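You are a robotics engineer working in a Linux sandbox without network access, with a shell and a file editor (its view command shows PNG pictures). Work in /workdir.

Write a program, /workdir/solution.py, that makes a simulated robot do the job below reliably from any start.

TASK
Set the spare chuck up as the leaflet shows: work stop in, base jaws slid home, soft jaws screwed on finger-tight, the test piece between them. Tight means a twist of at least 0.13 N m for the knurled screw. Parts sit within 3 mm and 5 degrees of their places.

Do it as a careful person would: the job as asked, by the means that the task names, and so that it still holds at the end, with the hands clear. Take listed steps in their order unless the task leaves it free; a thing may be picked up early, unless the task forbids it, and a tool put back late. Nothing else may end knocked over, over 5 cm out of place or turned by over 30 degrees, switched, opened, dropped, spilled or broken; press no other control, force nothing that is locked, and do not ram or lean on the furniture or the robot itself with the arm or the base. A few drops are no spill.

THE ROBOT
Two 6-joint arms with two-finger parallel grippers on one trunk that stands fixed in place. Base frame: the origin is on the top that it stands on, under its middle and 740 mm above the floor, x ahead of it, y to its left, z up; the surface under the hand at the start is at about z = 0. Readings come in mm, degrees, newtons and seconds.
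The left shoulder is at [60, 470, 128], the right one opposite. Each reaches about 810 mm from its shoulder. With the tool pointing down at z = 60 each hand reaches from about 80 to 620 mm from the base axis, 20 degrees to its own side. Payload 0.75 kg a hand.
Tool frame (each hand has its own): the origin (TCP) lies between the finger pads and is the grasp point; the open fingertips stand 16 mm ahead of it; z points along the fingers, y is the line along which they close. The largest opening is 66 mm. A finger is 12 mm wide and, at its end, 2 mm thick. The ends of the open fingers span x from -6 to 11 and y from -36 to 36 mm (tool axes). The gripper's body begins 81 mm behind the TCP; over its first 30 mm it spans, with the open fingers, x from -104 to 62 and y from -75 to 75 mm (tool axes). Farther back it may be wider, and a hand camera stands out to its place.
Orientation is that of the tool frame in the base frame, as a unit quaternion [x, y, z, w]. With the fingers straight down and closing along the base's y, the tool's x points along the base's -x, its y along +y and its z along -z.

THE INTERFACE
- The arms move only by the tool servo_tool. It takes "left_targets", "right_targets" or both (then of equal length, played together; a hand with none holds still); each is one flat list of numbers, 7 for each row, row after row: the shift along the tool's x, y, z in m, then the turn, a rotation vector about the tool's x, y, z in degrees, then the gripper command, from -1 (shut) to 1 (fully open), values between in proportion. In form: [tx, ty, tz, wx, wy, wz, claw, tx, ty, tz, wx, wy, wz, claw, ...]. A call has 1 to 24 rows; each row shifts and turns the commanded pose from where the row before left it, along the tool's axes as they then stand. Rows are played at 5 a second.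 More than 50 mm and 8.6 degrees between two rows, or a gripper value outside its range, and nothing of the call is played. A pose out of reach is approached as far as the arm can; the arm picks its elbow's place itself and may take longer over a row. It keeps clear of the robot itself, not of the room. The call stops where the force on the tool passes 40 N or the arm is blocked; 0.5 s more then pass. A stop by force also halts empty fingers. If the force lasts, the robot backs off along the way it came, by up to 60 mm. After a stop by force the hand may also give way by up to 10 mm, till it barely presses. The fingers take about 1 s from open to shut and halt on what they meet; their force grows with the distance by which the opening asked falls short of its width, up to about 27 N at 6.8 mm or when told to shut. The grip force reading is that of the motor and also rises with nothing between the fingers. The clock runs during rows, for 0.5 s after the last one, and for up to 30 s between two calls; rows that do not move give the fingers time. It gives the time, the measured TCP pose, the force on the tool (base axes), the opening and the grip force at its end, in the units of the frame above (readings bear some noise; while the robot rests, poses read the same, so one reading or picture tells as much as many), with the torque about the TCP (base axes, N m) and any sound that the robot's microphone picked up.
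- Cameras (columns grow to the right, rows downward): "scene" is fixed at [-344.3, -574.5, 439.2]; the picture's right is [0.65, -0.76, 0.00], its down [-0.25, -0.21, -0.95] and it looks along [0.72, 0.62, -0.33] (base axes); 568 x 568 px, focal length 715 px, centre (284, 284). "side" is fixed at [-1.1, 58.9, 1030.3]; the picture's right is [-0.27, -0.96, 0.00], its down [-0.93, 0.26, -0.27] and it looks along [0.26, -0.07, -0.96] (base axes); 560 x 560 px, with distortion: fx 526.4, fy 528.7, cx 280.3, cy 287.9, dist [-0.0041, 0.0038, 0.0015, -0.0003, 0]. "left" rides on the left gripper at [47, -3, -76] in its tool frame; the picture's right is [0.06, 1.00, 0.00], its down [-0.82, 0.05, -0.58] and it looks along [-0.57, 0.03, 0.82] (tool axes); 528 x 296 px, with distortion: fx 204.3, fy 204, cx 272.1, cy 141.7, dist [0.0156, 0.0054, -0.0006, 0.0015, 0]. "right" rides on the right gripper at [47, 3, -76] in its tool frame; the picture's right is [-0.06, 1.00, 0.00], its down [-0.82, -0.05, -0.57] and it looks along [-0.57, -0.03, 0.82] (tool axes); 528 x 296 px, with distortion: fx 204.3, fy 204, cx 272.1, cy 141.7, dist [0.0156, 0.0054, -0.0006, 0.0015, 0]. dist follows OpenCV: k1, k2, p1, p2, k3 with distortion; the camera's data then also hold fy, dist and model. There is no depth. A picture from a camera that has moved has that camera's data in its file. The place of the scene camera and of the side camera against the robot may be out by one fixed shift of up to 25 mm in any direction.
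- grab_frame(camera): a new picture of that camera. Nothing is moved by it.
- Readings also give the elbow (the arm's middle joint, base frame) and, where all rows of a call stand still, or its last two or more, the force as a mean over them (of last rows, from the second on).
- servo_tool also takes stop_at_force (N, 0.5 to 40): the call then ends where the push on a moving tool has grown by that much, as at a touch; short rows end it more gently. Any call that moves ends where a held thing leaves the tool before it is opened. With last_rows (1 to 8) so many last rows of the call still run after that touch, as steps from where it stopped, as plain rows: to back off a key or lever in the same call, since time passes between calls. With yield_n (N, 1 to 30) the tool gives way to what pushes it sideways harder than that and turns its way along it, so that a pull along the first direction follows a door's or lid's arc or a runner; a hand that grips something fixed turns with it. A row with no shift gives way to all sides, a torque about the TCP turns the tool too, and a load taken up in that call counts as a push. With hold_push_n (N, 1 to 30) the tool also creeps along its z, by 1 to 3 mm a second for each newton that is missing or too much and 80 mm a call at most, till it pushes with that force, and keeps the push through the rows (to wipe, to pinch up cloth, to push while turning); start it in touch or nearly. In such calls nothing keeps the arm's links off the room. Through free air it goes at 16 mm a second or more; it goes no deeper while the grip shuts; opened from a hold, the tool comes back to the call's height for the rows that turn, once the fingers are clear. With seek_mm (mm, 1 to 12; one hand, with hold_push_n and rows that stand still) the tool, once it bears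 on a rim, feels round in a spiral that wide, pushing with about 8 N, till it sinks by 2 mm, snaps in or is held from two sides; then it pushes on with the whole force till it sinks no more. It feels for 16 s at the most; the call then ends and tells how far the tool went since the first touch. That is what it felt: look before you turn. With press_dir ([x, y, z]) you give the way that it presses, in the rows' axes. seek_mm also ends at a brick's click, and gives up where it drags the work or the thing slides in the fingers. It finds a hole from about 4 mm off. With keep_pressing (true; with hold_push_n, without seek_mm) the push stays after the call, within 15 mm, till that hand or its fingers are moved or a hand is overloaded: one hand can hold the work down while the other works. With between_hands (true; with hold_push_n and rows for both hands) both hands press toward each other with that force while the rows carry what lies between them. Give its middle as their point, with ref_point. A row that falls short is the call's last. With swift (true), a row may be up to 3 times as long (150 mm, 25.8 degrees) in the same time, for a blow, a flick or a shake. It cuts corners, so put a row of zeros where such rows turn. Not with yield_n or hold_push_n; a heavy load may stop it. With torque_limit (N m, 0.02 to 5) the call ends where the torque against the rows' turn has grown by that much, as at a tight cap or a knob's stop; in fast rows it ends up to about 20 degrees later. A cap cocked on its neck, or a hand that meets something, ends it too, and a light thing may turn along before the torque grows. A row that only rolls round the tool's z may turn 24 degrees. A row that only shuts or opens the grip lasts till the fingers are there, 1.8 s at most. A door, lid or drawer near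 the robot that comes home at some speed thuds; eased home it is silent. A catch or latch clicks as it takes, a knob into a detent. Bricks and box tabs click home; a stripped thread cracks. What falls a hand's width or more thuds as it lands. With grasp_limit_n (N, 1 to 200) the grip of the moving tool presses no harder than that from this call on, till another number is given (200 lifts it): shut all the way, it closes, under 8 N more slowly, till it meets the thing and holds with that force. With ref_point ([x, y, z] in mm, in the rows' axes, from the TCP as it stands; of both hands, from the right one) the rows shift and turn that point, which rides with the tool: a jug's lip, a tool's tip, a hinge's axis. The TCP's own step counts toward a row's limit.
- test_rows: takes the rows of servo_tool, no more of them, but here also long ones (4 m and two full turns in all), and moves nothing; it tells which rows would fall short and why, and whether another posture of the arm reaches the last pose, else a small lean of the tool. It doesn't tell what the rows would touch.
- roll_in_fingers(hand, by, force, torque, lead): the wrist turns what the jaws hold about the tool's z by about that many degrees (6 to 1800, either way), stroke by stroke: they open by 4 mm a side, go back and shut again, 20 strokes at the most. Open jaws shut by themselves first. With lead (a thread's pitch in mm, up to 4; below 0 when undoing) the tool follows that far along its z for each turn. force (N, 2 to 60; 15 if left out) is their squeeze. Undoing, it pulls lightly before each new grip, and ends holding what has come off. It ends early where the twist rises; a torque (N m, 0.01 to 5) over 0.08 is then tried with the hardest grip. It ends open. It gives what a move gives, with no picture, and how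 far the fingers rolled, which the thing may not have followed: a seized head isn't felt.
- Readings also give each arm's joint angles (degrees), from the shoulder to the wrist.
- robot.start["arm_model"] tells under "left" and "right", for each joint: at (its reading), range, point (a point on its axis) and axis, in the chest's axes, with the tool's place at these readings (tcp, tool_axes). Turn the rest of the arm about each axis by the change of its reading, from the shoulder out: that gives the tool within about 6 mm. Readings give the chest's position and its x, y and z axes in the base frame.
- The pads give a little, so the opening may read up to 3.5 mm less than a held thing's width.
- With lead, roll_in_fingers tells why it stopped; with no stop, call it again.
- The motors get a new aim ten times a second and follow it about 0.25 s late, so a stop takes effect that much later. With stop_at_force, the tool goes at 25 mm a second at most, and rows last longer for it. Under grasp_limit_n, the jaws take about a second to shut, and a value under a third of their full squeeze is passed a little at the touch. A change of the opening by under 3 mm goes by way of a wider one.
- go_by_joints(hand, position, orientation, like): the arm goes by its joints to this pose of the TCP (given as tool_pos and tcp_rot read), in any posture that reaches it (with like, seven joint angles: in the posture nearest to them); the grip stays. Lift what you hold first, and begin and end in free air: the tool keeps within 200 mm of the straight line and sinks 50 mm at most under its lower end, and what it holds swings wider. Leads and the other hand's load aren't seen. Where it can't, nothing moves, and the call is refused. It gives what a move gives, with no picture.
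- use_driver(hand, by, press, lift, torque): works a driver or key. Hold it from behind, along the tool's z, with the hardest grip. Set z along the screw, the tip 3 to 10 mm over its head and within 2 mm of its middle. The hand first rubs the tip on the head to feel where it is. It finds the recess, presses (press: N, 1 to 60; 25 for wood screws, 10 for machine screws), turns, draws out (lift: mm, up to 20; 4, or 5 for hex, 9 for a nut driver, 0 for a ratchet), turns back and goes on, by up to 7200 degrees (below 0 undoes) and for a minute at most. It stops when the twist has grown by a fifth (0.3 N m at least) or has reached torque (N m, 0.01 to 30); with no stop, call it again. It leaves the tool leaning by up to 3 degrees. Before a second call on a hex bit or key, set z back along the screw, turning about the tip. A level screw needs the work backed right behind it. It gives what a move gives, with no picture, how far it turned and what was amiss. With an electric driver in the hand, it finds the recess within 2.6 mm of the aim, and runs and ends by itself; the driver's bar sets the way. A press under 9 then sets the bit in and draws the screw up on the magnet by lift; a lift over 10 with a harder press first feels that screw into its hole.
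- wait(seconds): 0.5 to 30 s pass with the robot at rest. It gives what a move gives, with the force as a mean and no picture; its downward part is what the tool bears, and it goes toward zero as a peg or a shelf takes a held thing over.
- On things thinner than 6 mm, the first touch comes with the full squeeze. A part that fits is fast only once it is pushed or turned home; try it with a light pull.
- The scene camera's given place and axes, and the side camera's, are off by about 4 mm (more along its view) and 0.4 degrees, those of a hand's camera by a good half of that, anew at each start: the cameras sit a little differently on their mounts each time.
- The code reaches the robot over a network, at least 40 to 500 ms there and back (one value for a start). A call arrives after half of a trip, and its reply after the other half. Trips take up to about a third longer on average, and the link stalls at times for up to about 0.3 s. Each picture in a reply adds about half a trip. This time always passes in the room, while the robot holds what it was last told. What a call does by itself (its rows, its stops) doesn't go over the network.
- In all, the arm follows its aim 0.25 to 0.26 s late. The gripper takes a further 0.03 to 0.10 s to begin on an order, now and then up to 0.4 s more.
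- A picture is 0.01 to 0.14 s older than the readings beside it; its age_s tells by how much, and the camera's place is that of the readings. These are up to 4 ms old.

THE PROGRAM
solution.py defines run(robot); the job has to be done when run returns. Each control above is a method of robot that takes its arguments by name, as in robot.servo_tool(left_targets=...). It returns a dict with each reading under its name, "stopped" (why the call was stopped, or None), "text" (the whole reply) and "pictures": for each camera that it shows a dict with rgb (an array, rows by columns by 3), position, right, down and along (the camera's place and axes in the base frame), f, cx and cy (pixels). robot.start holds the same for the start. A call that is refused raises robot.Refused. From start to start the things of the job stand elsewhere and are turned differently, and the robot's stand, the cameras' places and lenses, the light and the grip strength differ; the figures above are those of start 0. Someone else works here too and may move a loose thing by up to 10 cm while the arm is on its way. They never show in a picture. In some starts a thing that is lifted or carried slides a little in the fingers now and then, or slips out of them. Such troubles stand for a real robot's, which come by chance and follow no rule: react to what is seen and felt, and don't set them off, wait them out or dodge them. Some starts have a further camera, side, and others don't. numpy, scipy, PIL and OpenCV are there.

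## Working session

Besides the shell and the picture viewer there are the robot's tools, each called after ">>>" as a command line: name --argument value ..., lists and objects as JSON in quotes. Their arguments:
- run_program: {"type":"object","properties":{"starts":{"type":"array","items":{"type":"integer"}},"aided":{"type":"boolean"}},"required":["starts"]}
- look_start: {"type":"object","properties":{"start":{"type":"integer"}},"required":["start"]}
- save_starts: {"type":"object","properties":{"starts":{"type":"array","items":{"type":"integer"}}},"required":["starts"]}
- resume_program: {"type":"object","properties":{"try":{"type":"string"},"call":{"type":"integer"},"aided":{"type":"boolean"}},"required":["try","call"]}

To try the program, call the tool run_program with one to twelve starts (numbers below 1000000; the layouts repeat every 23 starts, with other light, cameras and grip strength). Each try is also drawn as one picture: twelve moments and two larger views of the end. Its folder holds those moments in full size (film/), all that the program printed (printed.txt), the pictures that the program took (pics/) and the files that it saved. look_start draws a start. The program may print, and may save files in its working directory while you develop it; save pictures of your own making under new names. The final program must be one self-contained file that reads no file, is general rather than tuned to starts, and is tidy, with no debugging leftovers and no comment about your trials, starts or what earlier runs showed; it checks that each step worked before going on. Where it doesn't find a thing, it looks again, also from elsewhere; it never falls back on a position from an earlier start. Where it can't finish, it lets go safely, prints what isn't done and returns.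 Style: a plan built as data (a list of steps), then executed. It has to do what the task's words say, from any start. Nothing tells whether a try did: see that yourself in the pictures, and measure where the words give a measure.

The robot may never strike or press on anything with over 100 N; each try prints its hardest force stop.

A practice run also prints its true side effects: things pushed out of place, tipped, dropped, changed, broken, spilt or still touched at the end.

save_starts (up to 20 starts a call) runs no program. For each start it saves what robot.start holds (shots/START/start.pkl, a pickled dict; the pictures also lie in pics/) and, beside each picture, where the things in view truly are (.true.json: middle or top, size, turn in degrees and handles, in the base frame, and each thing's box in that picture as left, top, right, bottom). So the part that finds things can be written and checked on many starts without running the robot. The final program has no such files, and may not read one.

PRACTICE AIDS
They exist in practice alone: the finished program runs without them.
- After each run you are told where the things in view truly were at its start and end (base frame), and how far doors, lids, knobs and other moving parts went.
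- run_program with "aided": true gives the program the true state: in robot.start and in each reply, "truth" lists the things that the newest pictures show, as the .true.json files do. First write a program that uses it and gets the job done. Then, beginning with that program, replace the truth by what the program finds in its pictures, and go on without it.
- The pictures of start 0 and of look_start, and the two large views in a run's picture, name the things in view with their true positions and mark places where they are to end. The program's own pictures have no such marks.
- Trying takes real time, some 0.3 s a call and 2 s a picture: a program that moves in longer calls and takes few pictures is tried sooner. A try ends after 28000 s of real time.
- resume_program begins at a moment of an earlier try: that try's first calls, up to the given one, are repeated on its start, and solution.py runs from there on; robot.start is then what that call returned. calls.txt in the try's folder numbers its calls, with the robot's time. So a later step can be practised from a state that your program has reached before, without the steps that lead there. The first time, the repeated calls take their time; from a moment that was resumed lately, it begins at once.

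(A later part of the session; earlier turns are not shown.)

```bash
cd /workdir && wc -l src/*.py dev/*.py && ls runs | tail -20
```

```text
   83 src/a_geo.py
   89 src/b_shape.py
  146 src/c_models.py
  139 src/d_view.py
  249 src/e_arm.py
  154 src/f_bench.py
  197 src/h_job.py
   38 dev/base0.py
    8 dev/build.py
   20 dev/e1.py
   22 dev/e2.py
   33 dev/e3.py
   19 dev/e4.py
   28 dev/e5.py
   29 dev/e6.py
   21 dev/e7.py
   13 dev/f1.py
   30 dev/f2.py
   17 dev/f3.py
   23 dev/f4.py
   34 dev/f5.py
   20 dev/f6.py
    7 dev/f7.py
   12 dev/f8.py
   25 dev/f9.py
   10 dev/fake.py
   18 dev/g1.py
   16 dev/g2.py
    6 dev/g3.py
    6 dev/g4.py
   10 dev/g5.py
   80 dev/harness.py
   26 dev/kin.py
   91 dev/lib0.py
   38 dev/m1.py
   13 dev/m2.py
   48 dev/models0.py
   15 dev/mont.py
   27 dev/ov.py
   21 dev/show.py
 1881 total
003_start0
004_start0
005_start0
006_start0
007_start0
007_start1
007_start2
008_start2
009_start0
010_start0
011_start0
012_start0
013_start0
014_start0
014_start17
014_start20
014_start5
```

```bash
cd /workdir && cat src/a_geo.py src/b_shape.py src/c_models.py
```

```text
from collections import namedtuple

import cv2
import numpy as np
from scipy.spatial import ConvexHull
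from scipy.spatial.transform import Rotation


class Setback(Exception):
    """A step has gone wrong; another try may mend it."""


# ---------------------------------------------------------------- geometry
# Lengths are in mm, angles in degrees, poses are 4 x 4 matrices.

def frame(turn=None, place=(0, 0, 0)):
    pose = np.eye(4)
    if turn is not None:
        pose[:3, :3] = turn
    pose[:3, 3] = place
    return pose


def shift(x=0.0, y=0.0, z=0.0):
    return frame(place=(x, y, z))


def rot(x=0.0, y=0.0, z=0.0):
    """The pose that turns by a rotation vector."""
    return frame(cv2.Rodrigues(np.radians([x, y, z]).astype(float))[0])


def inv(pose):
    return frame(pose[:3, :3].T, -pose[:3, :3].T @ pose[:3, 3])


def apply(pose, points):
    return np.asarray(points, float) @ pose[:3, :3].T + pose[:3, 3]


def nudged(pose, step):
    """The pose shifted by step[:3] and turned by step[3:], along its own axes."""
    return pose @ shift(*step[:3]) @ rot(*step[3:])


def gap(a, b):
    """The step that nudges pose a into pose b."""
    between = inv(a) @ b
    return np.r_[between[:3, 3], Rotation.from_matrix(between[:3, :3]).as_rotvec(degrees=True)]


def carried(a, b):
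    """The matrix that turns a small nudge of pose a into that of pose b, when the two move as one."""
    between = inv(b) @ a
    turn = between[:3, :3]
    return np.block([[turn, np.radians(np.cross(between[:3, 3], turn.T).T)], [np.zeros((3, 3)), turn]])


def spread(*errors):
    """The covariance of independent errors."""
    return np.diag(np.square(np.array(errors, float)))


def unit(v):
    return v / np.maximum(np.linalg.norm(v, axis=-1, keepdims=True), 1e-9)


def norm(v):
    return np.linalg.norm(v, axis=-1)


def bearing(v):
    return float(np.degrees(np.arctan2(v[1], v[0])))


def wrapped(angle):
    return (angle + 180) % 360 - 180


def tilt(pose):
    return float(np.degrees(np.arccos(np.clip(pose[2, 2], -1, 1))))


# ---------------------------------------------------------------- shapes

class Shape:
    """A thing as a camera sees it: points along its edges, and the solids that hide them."""

    def __init__(self, step=1.5):
        self.step = step
        self.points, self.ways, self.signs = np.zeros((0, 3)), np.zeros((0, 3)), np.zeros(0)
        self.solids, self.rounds = [], []

    def edge(self, points, ways, sign):
        """With sign 1 the left of the edge, seen from outside, is the brighter side; 0 leaves it open."""
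        self.points = np.vstack([self.points, points])
        self.ways = np.vstack([self.ways, np.broadcast_to(ways, points.shape)])
        self.signs = np.r_[self.signs, np.broadcast_to(sign, len(points))]

    def spaced(self, length):
        count = max(2, round(length / self.step))
        return (np.arange(count) + 0.5) / count

    def lines(self, corners, closed=False, sign=0):
        corners = np.array(corners, float)
        for a, b in zip(corners if closed else corners[:-1], np.roll(corners, -1, 0)):
            way = unit(b - a)
            a, b = a + 0.6 * way, b - 0.6 * way
            self.edge(a + self.spaced(norm(b - a))[:, None] * (b - a), way, sign)

    def arc(self, x, y, z, radius, start=0, end=360, sign=0):
        angle = np.radians(start + (end - start) * self.spaced(np.radians(end - start) * max(radius, 4)))
        c, s = np.cos(angle), np.sin(angle)
        self.edge(np.c_[x + radius * c, y + radius * s, z + 0 * c], np.c_[-s, c, 0 * c], sign)

    def prism(self, sides, z0, z1):
        """An upright convex solid; a side is the bearing of its normal and its distance from the origin."""
        angle, distance = np.array(sides, float).T
        walls = np.c_[np.cos(np.radians(angle)), np.sin(np.radians(angle)), 0 * angle, -distance]
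        self.solids.append(np.vstack([walls, [0, 0, 1, -z1], [0, 0, -1, z0]]))

    def block(self, x0, x1, y0, y1, z0, z1):
        self.prism([(0, x1), (90, y1), (180, -x0), (270, -y0)], z0, z1)

    def cylinder(self, x, radius, z0, z1, outlined=True):
        self.prism([(a, 0.992 * radius + x * np.cos(np.radians(a))) for a in range(0, 360, 15)], z0, z1)
        if outlined:
            self.rounds.append((x, radius, z0 + (z1 - z0) * self.spaced(z1 - z0)))

    def extrusion(self, outline, depth):
        """The edges of a flat outline that is drawn out by the vector depth."""
        outline = np.array(outline, float)
        self.lines(outline, True)
        self.lines(outline + depth, True)
        for corner in outline:
            self.lines([corner, corner + depth])

    def add(self, other, pose):
        self.edge(apply(pose, other.points), other.ways @ pose[:3, :3].T, other.signs)
        self.solids += [planes @ inv(pose) for planes in other.solids]

    def clearance(self, points):
        """How near the nearest of the points comes to the solids."""
        return min((points @ planes[:, :3].T + planes[:, 3]).max(1).min() for planes in self.solids)

    def hides(self, points, eye, margin):
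        """Which points lie in or behind the solids, grown by margin, as seen from eye."""
        hidden = np.zeros(len(points), bool)
        for planes in self.solids:
            at_point = points @ planes[:, :3].T + planes[:, 3] - margin
            slope = eye @ planes[:, :3].T + planes[:, 3] - margin - at_point
            cut = -at_point / np.where(np.abs(slope) < 1e-9, 1e-9, slope)
            hidden |= np.where(slope < 0, cut, 0).max(1, initial=0) < np.where(slope < 0, 1, cut).min(1, initial=1)
        return hidden

    def seen_from(self, eye):
        """Points, directions and signs of the edges and round outlines in sight of eye."""
        points, ways, signs = [self.points], [self.ways], [self.signs]
        for x, radius, heights in self.rounds:
            toward = eye[:2] - (x, 0)
            if norm(toward) > 1.05 * radius:
                for side in (-1, 1):
                    angle = np.arctan2(toward[1], toward[0]) + side * np.arccos(radius / norm(toward))
                    foot = (x + radius * np.cos(angle), radius * np.sin(angle))
                    points.append(np.c_[np.tile(foot, (len(heights), 1)), heights])
                    ways.append(np.tile((0.0, 0, 1), (len(heights), 1)))
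                    signs.append(0 * heights)
        points, ways, signs = np.vstack(points), np.vstack(ways), np.concatenate(signs)
        shown = ~self.hides(points, eye, -0.15)
        return points[shown], ways[shown], signs[shown]


# ---------------------------------------------------------------- the things of the job
# Each has its origin in the middle of its foot. The -x end of a jaw faces the chuck's axis.

CHUCK_RADIUS, CHUCK_TOP, SLOT_FLOOR = 80.0, 70.0, 48.3
SLOTS = (180, 60, -60)
BASE_TOP, BASE_HOME, THREAD_X = 33.8, 60.0, 3.0
SOFT_LOW, SOFT_TOP, SOFT_HOLE_X = 13.9, 29.85, 5.3
SHANK, SCREW_TOP, LEAD = 19.0, 41.0, 1.5
SPIGOT, STOP_TOP, RING_TOP = 18.0, 33.7, 48.0
HOLDER_TOP, HOLDER_PITCH = 24.0, 50.0
FINGER_EDGE = np.array([(19.13, 23.91, -35), (8.71, 0.77, 17.57), (-0.99, 0.12, 15.93), (-19.01, 5.01, -35)])
FINGER_HUMP = np.array([(30.6, 5, -50.6), (30.6, 15, -50.6)])


def chuck_shape():
    rim, hub, wall, rib, top = CHUCK_RADIUS, 29.9, 10.5, 7.5, CHUCK_TOP
    rim_gap, hub_gap = np.degrees(np.arcsin([wall / rim, wall / hub]))
    third = Shape(2.5)
    third.arc(0, 0, top, rim, rim_gap + 1, 119 - rim_gap)
    third.arc(0, 0, top, hub, 3 - hub_gap, hub_gap - 3)
    third.arc(0, 0, SLOT_FLOOR, rim, 1 - rim_gap, rim_gap - 1)
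    third.prism([(-90, -wall), (210, -wall)] + [(a, rim - 0.25) for a in range(12, 109, 8)], SLOT_FLOOR - 1, top)
    profile = [(hub, wall, top), (rim, wall, top), (rim, wall, 61.5), (rim, rib, 61.5), (rim, rib, 58.4),
               (rim, wall, 58.4), (rim, wall, SLOT_FLOOR)]
    for side in (-1, 1):
        for line in (profile, [(hub, rib, 61.5), (rim, rib, 61.5)]):
            third.lines([(np.sqrt(r * r - y * y), side * y, z) for r, y, z in line])
        third.arc(46.24, side * 41.66, top, 6.54, sign=-1)
    shape = Shape(2.5)
    for slot in SLOTS:
        shape.add(third, rot(z=slot))
    shape.arc(0, 0, top, 20.43)
    shape.cylinder(0, hub, SLOT_FLOOR - 1, top, outlined=False)
    shape.cylinder(0, rim, 12, SLOT_FLOOR, outlined=False)
    shape.block(-100, 100, -100, 100, 0, 12)
    return shape


def base_shape():
    shape = Shape()
    half = [(9.93, 0.2), (9.93, 9.5), (6.5, 9.5), (6.5, 14.6), (9.93, 14.6), (9.93, BASE_TOP)]
    shape.extrusion([(-30.8, y, z) for y, z in half] + [(-30.8, -y, z) for y, z in half[::-1]], (61.6, 0, 0))
    for y, z0, z1 in ((9.93, 0.2, 9.5), (6.5, 1, 20), (9.93, 14.6, BASE_TOP)):
        shape.block(-30.8, 30.8, -y, y, z0, z1)
    shape.step = 1.0
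    shape.arc(THREAD_X, 0, BASE_TOP, 4.85)
    shape.lines([(-4.55, -4.25, BASE_TOP), (-4.55, 4.25, BASE_TOP), (-17.4, 0, BASE_TOP)], True, 1)
    for x in (-22, 22):
        shape.cylinder(x, 2.9, BASE_TOP, 39.3)
        shape.arc(x, 0, 39.6, 2.9)
    return shape


def soft_shape():
    shape = Shape()
    side = [(-31.45, 0.2), (31.45, 0.2), (31.45, SOFT_LOW), (-12, SOFT_LOW), (-12, SOFT_TOP), (-31.45, SOFT_TOP)]
    shape.extrusion([(x, -12.05, z) for x, z in side], (0, 24.1, 0))
    shape.block(-31.45, 31.45, -12.05, 12.05, 0.2, SOFT_LOW)
    shape.block(-31.45, -12, -12.05, 12.05, 0.2, SOFT_TOP)
    shape.step = 1.0
    shape.arc(SOFT_HOLE_X, 0, SOFT_LOW, 5.38, sign=-1)
    shape.arc(24.37, 0, SOFT_LOW, 3.1, sign=-1)
    return shape


def stop_shape():
    shape = Shape()
    for z, radius in ((STOP_TOP, 23.7), (SPIGOT + 0.2, 23.7), (0.7, 19.3)):
        shape.arc(0, 0, z, radius)
    shape.cylinder(0, 23.8, SPIGOT + 0.2, STOP_TOP - 0.3)
    shape.cylinder(0, 19.4, 1.2, SPIGOT + 1)
    return shape


def ring_shape():
    shape = Shape()
    shape.arc(0, 0, 46.9, 26.55)
    shape.arc(0, 0, 47.0, 20.0, sign=-1)
    shape.arc(0, 0, 1.0, 26.5)
    shape.cylinder(0, 26.5, 1.0, 46.9)
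    return shape


def screw_shape():
    shape = Shape(1.0)
    shape.arc(0, 0, SCREW_TOP, 8.75)
    shape.arc(0, 0, SCREW_TOP, 3.8)
    shape.arc(0, 0, SHANK + 0.2, 8.9)
    shape.cylinder(0, 8.9, SHANK + 0.2, SCREW_TOP - 0.3)
    shape.cylinder(0, 4.7, 1.0, SHANK + 1)
    shape.arc(0, 0, 0.7, 4.7)
    return shape


def holder_shape():
    shape = Shape(2.5)
    shape.extrusion([(-75, -20, 0.3), (75, -20, 0.3), (75, 20, 0.3), (-75, 20, 0.3)], (0, 0, HOLDER_TOP - 0.5))
    shape.block(-75, 75, -20, 20, 0.3, HOLDER_TOP - 0.2)
    return shape


def finger_points(points, side, opening):
    return (points + (0, opening / 2, 0)) * (1, side, 1)


def fingers_shape(opening):
    shape = Shape()
    for side in (-1, 1):
        shape.lines(finger_points(FINGER_EDGE, side, opening), sign=-side)
    return shape




def mast_shape():
    shape = Shape()
    for radius, top in ((50, 38), (36, 55), (32, 90), (20, 400)):
        shape.cylinder(0, radius, 0, top, outlined=False)
    return shape


def hand_points(opening):
    """Points all over the fingers and the hand's body, in the tool's frame."""
    def grid(xs, ys, zs):
        return np.stack(np.meshgrid(xs, ys, zs), -1).reshape(-1, 3)

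    points = [grid(np.linspace(-30, 30, 4), np.linspace(-66, 66, 9), (-66, -95)),
              grid((45, 62), (-14, 14), (-68, -90)),
              grid(np.linspace(-104, -44, 5), (-27, -9, 9, 27), (-81, -130)),
              grid((-35, 0, 35), (-35, 0, 35), (-130, -165, -200))]
    for up in (0, 5, 10, 16, 24, 34, 46, 60):
        level = grid(np.linspace(-1 - 0.35 * up, 8.7 + 0.2 * up, 3), np.linspace(0, 2 + 0.44 * up, 3), 16.8 - up)
        points += [finger_points(level, side, opening) for side in (-1, 1)]
    return np.vstack(points)


# size: length, width and height; hold: the x at which the fingers take it, and from which z down to which.
Kind = namedtuple("Kind", "name shape size round hold")
CHUCK = Kind("chuck", chuck_shape(), (200, 200, CHUCK_TOP), False, None)
MAST = Kind("mast", mast_shape(), (100, 100, 400), True, None)
HOLDER = Kind("screw holder", holder_shape(), (150, 40, HOLDER_TOP), False, None)
STOP = Kind("work stop", stop_shape(), (48, 48, STOP_TOP), True, (0, STOP_TOP, 21.5))
BASE = Kind("base jaw", base_shape(), (62, 20, 41), False, (0, BASE_TOP, 24))
SOFT = Kind("soft jaw", soft_shape(), (63, 24, SOFT_TOP), False, (-9, SOFT_LOW + 4, 3))
SCREW = Kind("knurled screw", screw_shape(), (18, 18, SCREW_TOP), True, (0, SCREW_TOP, 22.5))
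RING = Kind("test piece", ring_shape(), (53, 53, RING_TOP), True, (0, RING_TOP, 30))
```

```bash
cd /workdir && cat src/d_view.py src/e_arm.py
```

```text
# ---------------------------------------------------------------- pictures

class View:
    """A picture with its lens, its colour gradients and the mask of the pixels that show the room."""

    def __init__(self, picture):
        self.rgb = np.asarray(picture["rgb"], np.float32)
        self.focal = np.array([picture["f"], picture.get("fy", picture["f"])], float)
        self.centre = np.array([picture["cx"], picture["cy"]], float)
        self.dist = np.array(picture.get("dist", np.zeros(5)), float)
        turn = np.array([picture["right"], picture["down"], picture["along"]]).T
        self.pose = frame(Rotation.from_matrix(turn).as_matrix(), picture["position"])
        self.smooth = cv2.GaussianBlur(self.rgb, (0, 0), 0.6)
        self.grad = [cv2.Scharr(self.smooth, -1, 1 - k, k, scale=1 / 32) for k in (0, 1)]
        self.free = np.zeros(self.rgb.shape[:2], np.uint8)
        self.free[3:-3, 3:-3] = 1

    def project(self, points):
        """Pixels of points in the camera's frame."""
        flat = np.clip(points[..., :2] / np.maximum(points[..., 2:], 1e-3), -4, 4)
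        x, y = flat[..., 0], flat[..., 1]
        r = x * x + y * y
        k1, k2, p1, p2, k3 = self.dist
        swell = 1 + r * (k1 + r * (k2 + r * k3))
        return self.centre + self.focal * np.stack([x * swell + 2 * p1 * x * y + p2 * (r + 2 * x * x),
                                                    y * swell + 2 * p2 * x * y + p1 * (r + 2 * y * y)], -1)

    def rays(self, pixels):
        """Directions, in the camera's frame, of the rays through pixels."""
        lens = np.array([[self.focal[0], 0, self.centre[0]], [0, self.focal[1], self.centre[1]], [0, 0, 1]])
        flat = cv2.undistortPoints(np.array(pixels, float).reshape(-1, 1, 2), lens, self.dist)[:, 0]
        return np.c_[flat, np.ones(len(flat))]

    def shows(self, pixels):
        return sample(self.free, pixels, cv2.INTER_NEAREST) > 0

    def mask_fingers(self, tool, opening):
        mask = np.zeros_like(self.free)
        for side in (-1, 1):
            edge = finger_points(np.vstack([FINGER_EDGE, FINGER_HUMP]), side, opening)
            back, tip, heel, inner, hump, beyond = self.project(apply(tool, edge))
            root = heel + 500 * unit(inner - heel)
            for corners in ([tip, heel, root, tip + 900 * unit(back - tip)],
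                            [hump, hump + 900 * unit(beyond - hump), root]):
                cv2.fillPoly(mask, [np.rint(corners).astype(np.int32)], 1)
        self.free[cv2.dilate(mask, np.ones((7, 7), np.uint8)) > 0] = 0

    def outline(self, shape, pose, blockers=()):
        """Points, pixels, normals and signs of the edges in sight; poses are in the camera's frame."""
        points, ways, signs = shape.seen_from(inv(pose)[:3, 3])
        spots = apply(pose, points)
        pixels = self.project(spots)
        along = self.project(spots + 0.1 * ways @ pose[:3, :3].T) - pixels
        keep = self.shows(pixels) & (spots[:, 2] > 15) & (norm(along) * spots[:, 2] > 0.025 * self.focal[0])
        for other, place in blockers:
            back = inv(place)
            keep[keep] = ~other.hides(apply(back, spots[keep]), back[:3, 3], 1.0)
        along = unit(along[keep])
        return points[keep], pixels[keep], np.c_[along[:, 1], -along[:, 0]], signs[keep]

    def edges_near(self, pixels, normals, signs, reach):
        """How far along its normal each pixel is from the likeliest edge, and that edge's strength."""
        steps = np.arange(-np.ceil(reach) - 0.5, np.ceil(reach) + 0.6, 0.5)
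        ways = np.c_[-normals[:, 1], normals[:, 0]]
        spots = (pixels[:, None, None] + steps[:, None, None] * normals[:, None, None]
                 + np.array([-1.0, 0, 1])[:, None] * ways[:, None, None])
        gx, gy = (sample(g, spots).mean(2) for g in self.grad)
        across = gx * normals[:, :1, None] + gy * normals[:, 1:, None]
        strength = norm(across)
        before, here, after = strength[:, :-2], strength[:, 1:-1], strength[:, 2:]
        peak = (here >= before) & (here > after) & (here > 2.5)
        peak &= here > 1.7 * norm(gx * ways[:, :1, None] + gy * ways[:, 1:, None])[:, 1:-1]
        peak &= signs[:, None] * across.sum(2)[:, 1:-1] >= 0
        merit = peak * here / (here + 15) * np.exp(-(steps[1:-1] / reach) ** 2)
        best = np.arange(len(pixels)), merit.argmax(1)
        bend = np.minimum(before[best] - 2 * here[best] + after[best], -1e-6)
        offset = steps[1:-1][best[1]] + np.clip(0.25 * (before[best] - after[best]) / bend, -0.5, 0.5)
        return offset, here[best] * peak[best]

    def fit(self, shape, prior, doubt, start=None, blockers=(), reaches=(5, 3.5, 2.5, 1.5, 1.5)):
        """Pull a shape onto the picture's edges; doubt is the covariance of the prior, in the shape's axes."""
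        pose = prior if start is None else start
        stiffness = np.linalg.inv(doubt)
        for reach in reaches:
            points, pixels, normals, signs = self.outline(shape, pose, blockers)
            if len(points) < 12:
                return Fit(pose, 0.0, 0, np.zeros((6, 6)))
            offset, strength = self.edges_near(pixels, normals, signs, reach)
            found = pixels + offset[:, None] * normals
            for _ in range(3):
                now = self.project(apply(pose, points))
                miss = ((found - now) * normals).sum(1)
                slope = np.stack([((self.project(apply(pose @ probe, points)) - now) * normals).sum(1)
                                  for probe in PROBES], 1) / PROBE
                scale = 0.3 * reach
                weight = strength / (strength + 8) / (scale ** 2 + miss ** 2) / 3
                known = slope.T @ (weight[:, None] * slope)
                pull = slope.T @ (weight * miss) + stiffness @ gap(pose, prior)
                pose = nudged(pose, np.linalg.solve(known + stiffness, pull))
        hits = (strength > 0) & (np.abs(miss) < 0.7)
        return Fit(pose, float(hits.mean()), int(hits.sum()), known)

    def grain(self, blur):
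        """Two maps whose blend by the doubled angle of a normal tells how well an edge there agrees with it."""
        gx, gy = self.grad
        maps = np.dstack([(gx * gx - gy * gy).sum(2), 2 * (gx * gy).sum(2)])
        maps *= (self.free / (norm(maps) + 60))[..., None]
        return cv2.GaussianBlur(maps.astype(np.float32), (0, 0), blur)

    def search(self, shape, poses, reach, blockers=(), keep=3):
        """Slide each pose over the picture by up to reach pixels; gives the best matches, the best first."""
        grain = cv2.copyMakeBorder(self.grain(1.2), *[reach] * 4, cv2.BORDER_CONSTANT)
        windows = np.lib.stride_tricks.sliding_window_view(grain, (2 * reach + 1,) * 2, (0, 1))
        matches = []
        for pose in poses:
            points, pixels, normals, _ = self.outline(shape, pose, blockers)
            if len(points) < 12:
                continue
            some = slice(None, None, 1 + len(points) // 250)
            (col, row), (nx, ny) = np.rint(pixels[some]).astype(int).T, normals[some].T
            blend = np.c_[nx * nx - ny * ny, 2 * nx * ny].astype(np.float32)
            score = np.tensordot(blend, windows[row, col], 2) / (len(col) + 10)
            down, right = np.unravel_index(score.argmax(), score.shape)
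            middle = apply(pose, points.mean(0))
            moved = self.rays(self.project(middle) + (right - reach, down - reach))[0] * middle[2]
            matches.append((score.max(), shift(*(moved - middle)) @ pose))
        return [pose for _, pose in sorted(matches, key=lambda match: -match[0])[:keep]]


Fit = namedtuple("Fit", "pose share hits known")
PROBE = 0.01
PROBES = [nudged(np.eye(4), step) for step in PROBE * np.eye(6)]


def sample(image, pixels, how=cv2.INTER_CUBIC):
    grid = np.asarray(pixels, np.float32).reshape(len(pixels), -1, 2)
    return cv2.remap(image, grid, None, how).reshape(pixels.shape[:-1] + image.shape[2:])




# ---------------------------------------------------------------- the arms

SHOULDERS = {"left": (60, 470, 128), "right": (60, -470, 128)}
MOUNTS = {"left": shift(47.04, -2.85, -75.69) @ rot(-28.07, -26.44, 83.63),
          "right": shift(47.02, 2.94, -75.89) @ rot(-26.85, -28.52, 90.23)}
UPPER_ARM, FOREARM, HAND = np.array([59.55, 0, 300]), 300.0, 199.8
LINKS = [shift(), shift(), shift(*UPPER_ARM), shift(z=FOREARM), shift(), shift(z=HAND)]
AXES = (2, 1, 1, 2, 1, 2)
LOWEST, HIGHEST = np.array([[-150, -100, 12, -120, 10, -174], [150, 69, 170, 120, 125, 174]])
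STIFFNESS = np.radians([170e3, 400e3, 640e3, 90e3, 150e3, 50e3])  # N mm for each degree
LEARNING = np.array([0.1, 0.5, 0.25, 0.1, 0.1, 0.1])
BUILD_DOUBT = spread(25, 25, 10, 0.7, 0.7, 2, 0.5, 1.5, 1.5, 3, 3, 3, 0.5, 0.3, 0.7, 0.2, 0.2, 0.2)
ROW_SHIFT, ROW_TURN, ROW_ROLL, ROWS = 45.0, 8.2, 23.0, 24
WIDEST = 66.0


class Linkage:
    """An arm's geometry, with errors in its foot, joints and camera that sightings of the chuck bring out."""

    def __init__(self, side, reserve):
        self.foot, self.mount = shift(*SHOULDERS[side]), MOUNTS[side]
        self.reach = norm(UPPER_ARM) + FOREARM - reserve
        self.errors, self.doubt, self.trim = np.zeros(18), BUILD_DOUBT, np.eye(4)
        self.sightings = []

    def frames(self, joints):
        """The poses of the foot, the six joints (the last of which is the tool) and the camera."""
        poses = [self.trim @ nudged(self.foot, self.errors[:6])]
        for link, axis, angle in zip(LINKS, AXES, joints + self.errors[6:12]):
            poses.append(poses[-1] @ link @ rot(*angle * np.eye(3)[axis]))
        return poses + [nudged(poses[-1], self.errors[12:]) @ self.mount]

    def tool(self, joints):
        return self.frames(joints)[-2]

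    def solve(self, tool):
        """The joints for a pose; where it is too far off, the tool leans to get there."""
        tool = inv(self.trim @ nudged(self.foot, self.errors[:6])) @ tool
        place, upper = tool[:3, 3], norm(UPPER_ARM)
        lean = max(0.0, arccos(tool[:3, 2] @ unit(place)) - corner(norm(place), HAND, self.reach))
        tool = rot(*lean * unit(np.cross(tool[:3, 2], place))) @ tool
        wrist = place - HAND * tool[:3, 2]
        span, crook = min(norm(wrist), self.reach), arccos(UPPER_ARM[2] / upper)
        shoulder = arccos(unit(wrist)[2]) - corner(upper, span, FOREARM) - crook
        elbow = 180 - corner(upper, FOREARM, span) + crook
        rest = inv(rot(z=bearing(wrist)) @ rot(y=shoulder + elbow)) @ tool
        joints = (bearing(wrist), shoulder, elbow,
                  bearing(rest[:2, 2]), arccos(rest[2, 2]), bearing((-rest[2, 0], rest[2, 1])))
        return wrapped(joints - self.errors[6:12])

    def slack(self, tool):
        """How much farther the wrist could be stretched out from this pose."""
        return self.reach - norm(apply(inv(self.trim @ nudged(self.foot, self.errors[:6])) @ tool, (0, 0, -HAND)))

    def slopes(self, joints, pose):
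        """How a pose that rides with the camera moves with each of the errors."""
        poses = self.frames(joints)
        return np.column_stack([carried(poses[0], pose)]
                               + [carried(joint, pose)[:, 3 + axis] for joint, axis in zip(poses[1:], AXES)]
                               + [carried(poses[-2], pose)])

    def doubt_at(self, joints, pose):
        slopes = self.slopes(joints, pose)
        return slopes @ self.doubt @ slopes.T + spread(0.6, 0.6, 0.6, 0.15, 0.15, 0.15)

    def learn(self, joints, fit, chuck):
        """Take in that the camera, at these joints, saw the chuck as the fit says."""
        weight = np.linalg.solve(np.eye(6) + fit.known @ spread(0.25, 0.25, 0.3, 0.08, 0.08, 0.08), fit.known)
        self.sightings.append((joints, fit.pose, weight))
        self.trim = np.eye(4)
        for _ in range(4 if len(self.sightings) < 8 else 1):
            known = np.linalg.inv(BUILD_DOUBT)
            pull = -known @ self.errors
            for angles, seen, weight in self.sightings:
                seems = self.frames(angles)[-1] @ seen
                slopes, miss = self.slopes(angles, seems), gap(seems, chuck)
                known += slopes.T @ weight @ slopes
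                pull += slopes.T @ weight @ miss
            self.doubt = np.linalg.inv(known)
            self.errors = self.errors + self.doubt @ pull
        self.trim = chuck @ inv(self.frames(joints)[-1] @ fit.pose)


class Arm:
    """Moves one arm in the room's frame, making up for the sag and friction of its joints."""

    def __init__(self, robot, side):
        self.robot, self.side = robot, side
        self.drawn, self.built = Linkage(side, 0), Linkage(side, 3.3)
        self.aim, self.claw, self.sag = None, 1.0, np.zeros(6)
        self.held = self.grasp = None
        self.mount_gaps = []
        self.read(robot.start)
        self.bias = self.tool_behind(View(robot.start["pictures"][side]))[:3, 3] - self.reading("tool_pos")

    def reading(self, name):
        return np.array(self.reply[f"{self.side}_{name}"], float)

    def read(self, reply):
        self.reply = reply
        turn = Rotation.from_quat(self.reading("tcp_rot")).as_matrix()
        self.joints = self.drawn.solve(frame(turn, self.reading("tool_pos")))
        self.opening = float(self.reading("opening"))

    @property
    def tool(self):
        return self.built.tool(self.joints)

    @property
    def load(self):
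        return self.tool @ self.grasp

    def tool_behind(self, view):
        return view.pose @ inv(self.drawn.mount)

    def picture(self):
        """A new view from the hand's camera, with the fingers masked out."""
        view = View(self.robot.grab_frame(camera=self.side)["pictures"][self.side])
        self.joints = self.drawn.solve(shift(*-self.bias) @ self.tool_behind(view))
        if len(self.mount_gaps) < 5 and self.opening > WIDEST - 2:
            self.find_mount(view)
        view.mask_fingers(inv(self.built.mount), self.opening)
        view.pose = self.built.frames(self.joints)[-1]
        return view

    def find_mount(self, view):
        """Tell from the outline of the open fingers where the camera truly sits."""
        drawn, fingers = inv(self.drawn.mount), fingers_shape(WIDEST)
        fit = max((view.fit(fingers, drawn, spread(2, 2, 2.5, 0.2, 0.2, 0.2), reaches=first + (7, 5, 3, 2, 1.5))
                   for first in ((), (14, 10))), key=lambda fit: fit.share)
        if fit.share > 0.5:
            self.mount_gaps.append(gap(drawn, fit.pose))
            self.built.mount = inv(nudged(drawn, np.median(self.mount_gaps, 0)))

    def droop(self, joints):
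        """By how much the joints hang behind their aim, and how far friction holds them either side of that."""
        out = norm((self.drawn.tool(joints) - self.drawn.foot)[:2, 3])
        return (self.sag + (0, -0.003 * out, -0.3, 0, 0, 0),
                np.array([0.16, 0.3 + 0.0018 * out, 0.35, 0.17, 0.24, 0.2]))

    def take_aim(self):
        """Rows count from the commanded pose: make that a known one, where the arm stands."""
        aim = np.clip(self.joints + self.droop(self.joints)[0], LOWEST, HIGHEST)
        pose = self.drawn.tool(aim)
        try:
            self.read(self.robot.go_by_joints(hand=self.side, position=pose[:3, 3].tolist(),
                                              orientation=Rotation.from_matrix(pose[:3, :3]).as_quat().tolist()))
        except self.robot.Refused:
            pass
        self.aim = aim

    def play(self, aims, rest=0, **options):
        """Send the aim through these joints; tells whether it got to their end."""
        rows, pose = [], self.drawn.tool(self.aim)
        for aim in np.clip(aims, LOWEST, HIGHEST):
            while True:
                ahead = aim
                while (size := row_size(step := gap(pose, self.drawn.tool(ahead)))) > 1:
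                    ahead = self.aim + (ahead - self.aim) / (size + 0.02)
                rows.append(np.round([*step[:3] / 1000, *step[3:], self.claw], 8))
                pose, self.aim = nudged(pose, step), ahead
                if ahead is aim:
                    break
        rows += [[0] * 6 + [self.claw]] * rest
        for first in range(0, len(rows), ROWS):
            targets = {f"{self.side}_targets": np.ravel(rows[first:first + ROWS]).tolist()}
            self.read(self.robot.servo_tool(**targets, **options))
            if self.reply["stopped"]:
                self.take_aim()
                return False
        return True

    def follow(self, path, **options):
        """Lead the joints along a path, each ahead of its friction."""
        aims, way = [], np.zeros(6)
        for before, joints in zip([self.joints, *path], path):
            way = np.clip(way + (joints - before) / 0.1, -1, 1)
            droop, friction = self.droop(joints)
            aims.append(joints + droop + way * friction)
        return self.play(aims, **options)

    def pushing(self, tool, force):
        """The joints to ask for so that the tool, at this pose, pushes with the force."""
        joints = self.built.solve(tool)
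        levers = np.degrees(self.built.slopes(joints, frame(place=tool[:3, 3]))[:3, 6:12])
        return joints + np.asarray(force, float) @ levers / STIFFNESS

    def line(self, goal, pace, force=(0, 0, 0)):
        """Joints along the straight way to a pose, pace mm apart."""
        start = self.tool
        step = gap(start, goal)
        count = int(max(norm(step[:3]) / pace, norm(step[3:]) / 6)) + 1
        return [self.pushing(nudged(start, step * (k + 1) / count), force) for k in range(count)]

    def run(self, path):
        """Follow a path through free air."""
        if not self.follow(path, rest=1):
            raise Setback(f"the {self.side} arm was stopped: {self.reply['stopped'] or 'on its way'}")
        self.sag += LEARNING * np.clip(np.clip(path[-1], LOWEST, HIGHEST) - self.joints, -1, 1)

    def move(self, goal, pace=12.0):
        self.run(self.line(goal, pace))

    def settle(self, goal, across, upright, pace=7.0):
        """Move until the tool stands within so many mm of the goal, across and in height."""
        for _ in range(4):
            miss = (goal - self.tool)[:3, 3]
            if norm(miss[:2]) < across and abs(miss[2]) < upright and norm(gap(self.tool, goal)[3:]) < 1:
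                break
            self.move(goal, pace)

    def press(self, goal, force, pace=2.0, **options):
        """Move toward a pose that something may stand in the way of."""
        return self.follow(self.line(goal, pace, force), rest=1, **options)

    def stir(self, goal, force, offsets):
        """Keep pressing toward a pose while sliding through small offsets from it."""
        return self.follow([self.pushing(shift(*offset) @ goal, force + 1.5 * unit(offset))
                            for offset in [*offsets, np.zeros(3)]], rest=1)

    def roll(self, angle, pace=ROW_ROLL, **options):
        """Turn the last joint alone, pace degrees in each row."""
        turns = np.linspace(0, angle, int(abs(angle) / pace) + 2)[1:]
        return self.play(self.aim + turns[:, None] * np.eye(6)[5], **options)

    def part_fingers(self, opening):
        """Ask for an opening from the next move on."""
        self.claw = 2 * opening / WIDEST - 1

    def grip(self, opening):
        self.part_fingers(opening)
        self.play([self.aim])


def row_size(step):
    if norm(step[:5]) < 1e-8:
        return abs(step[5]) / ROW_ROLL
    return max(norm(step[:3]) / ROW_SHIFT, norm(step[3:]) / ROW_TURN)


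def arccos(value):
    return float(np.degrees(np.arccos(np.clip(value, -1, 1))))


def corner(a, b, opposite):
    """The angle between the sides a and b of a triangle."""
    return arccos((a * a + b * b - opposite * opposite) / (2 * a * b))
```

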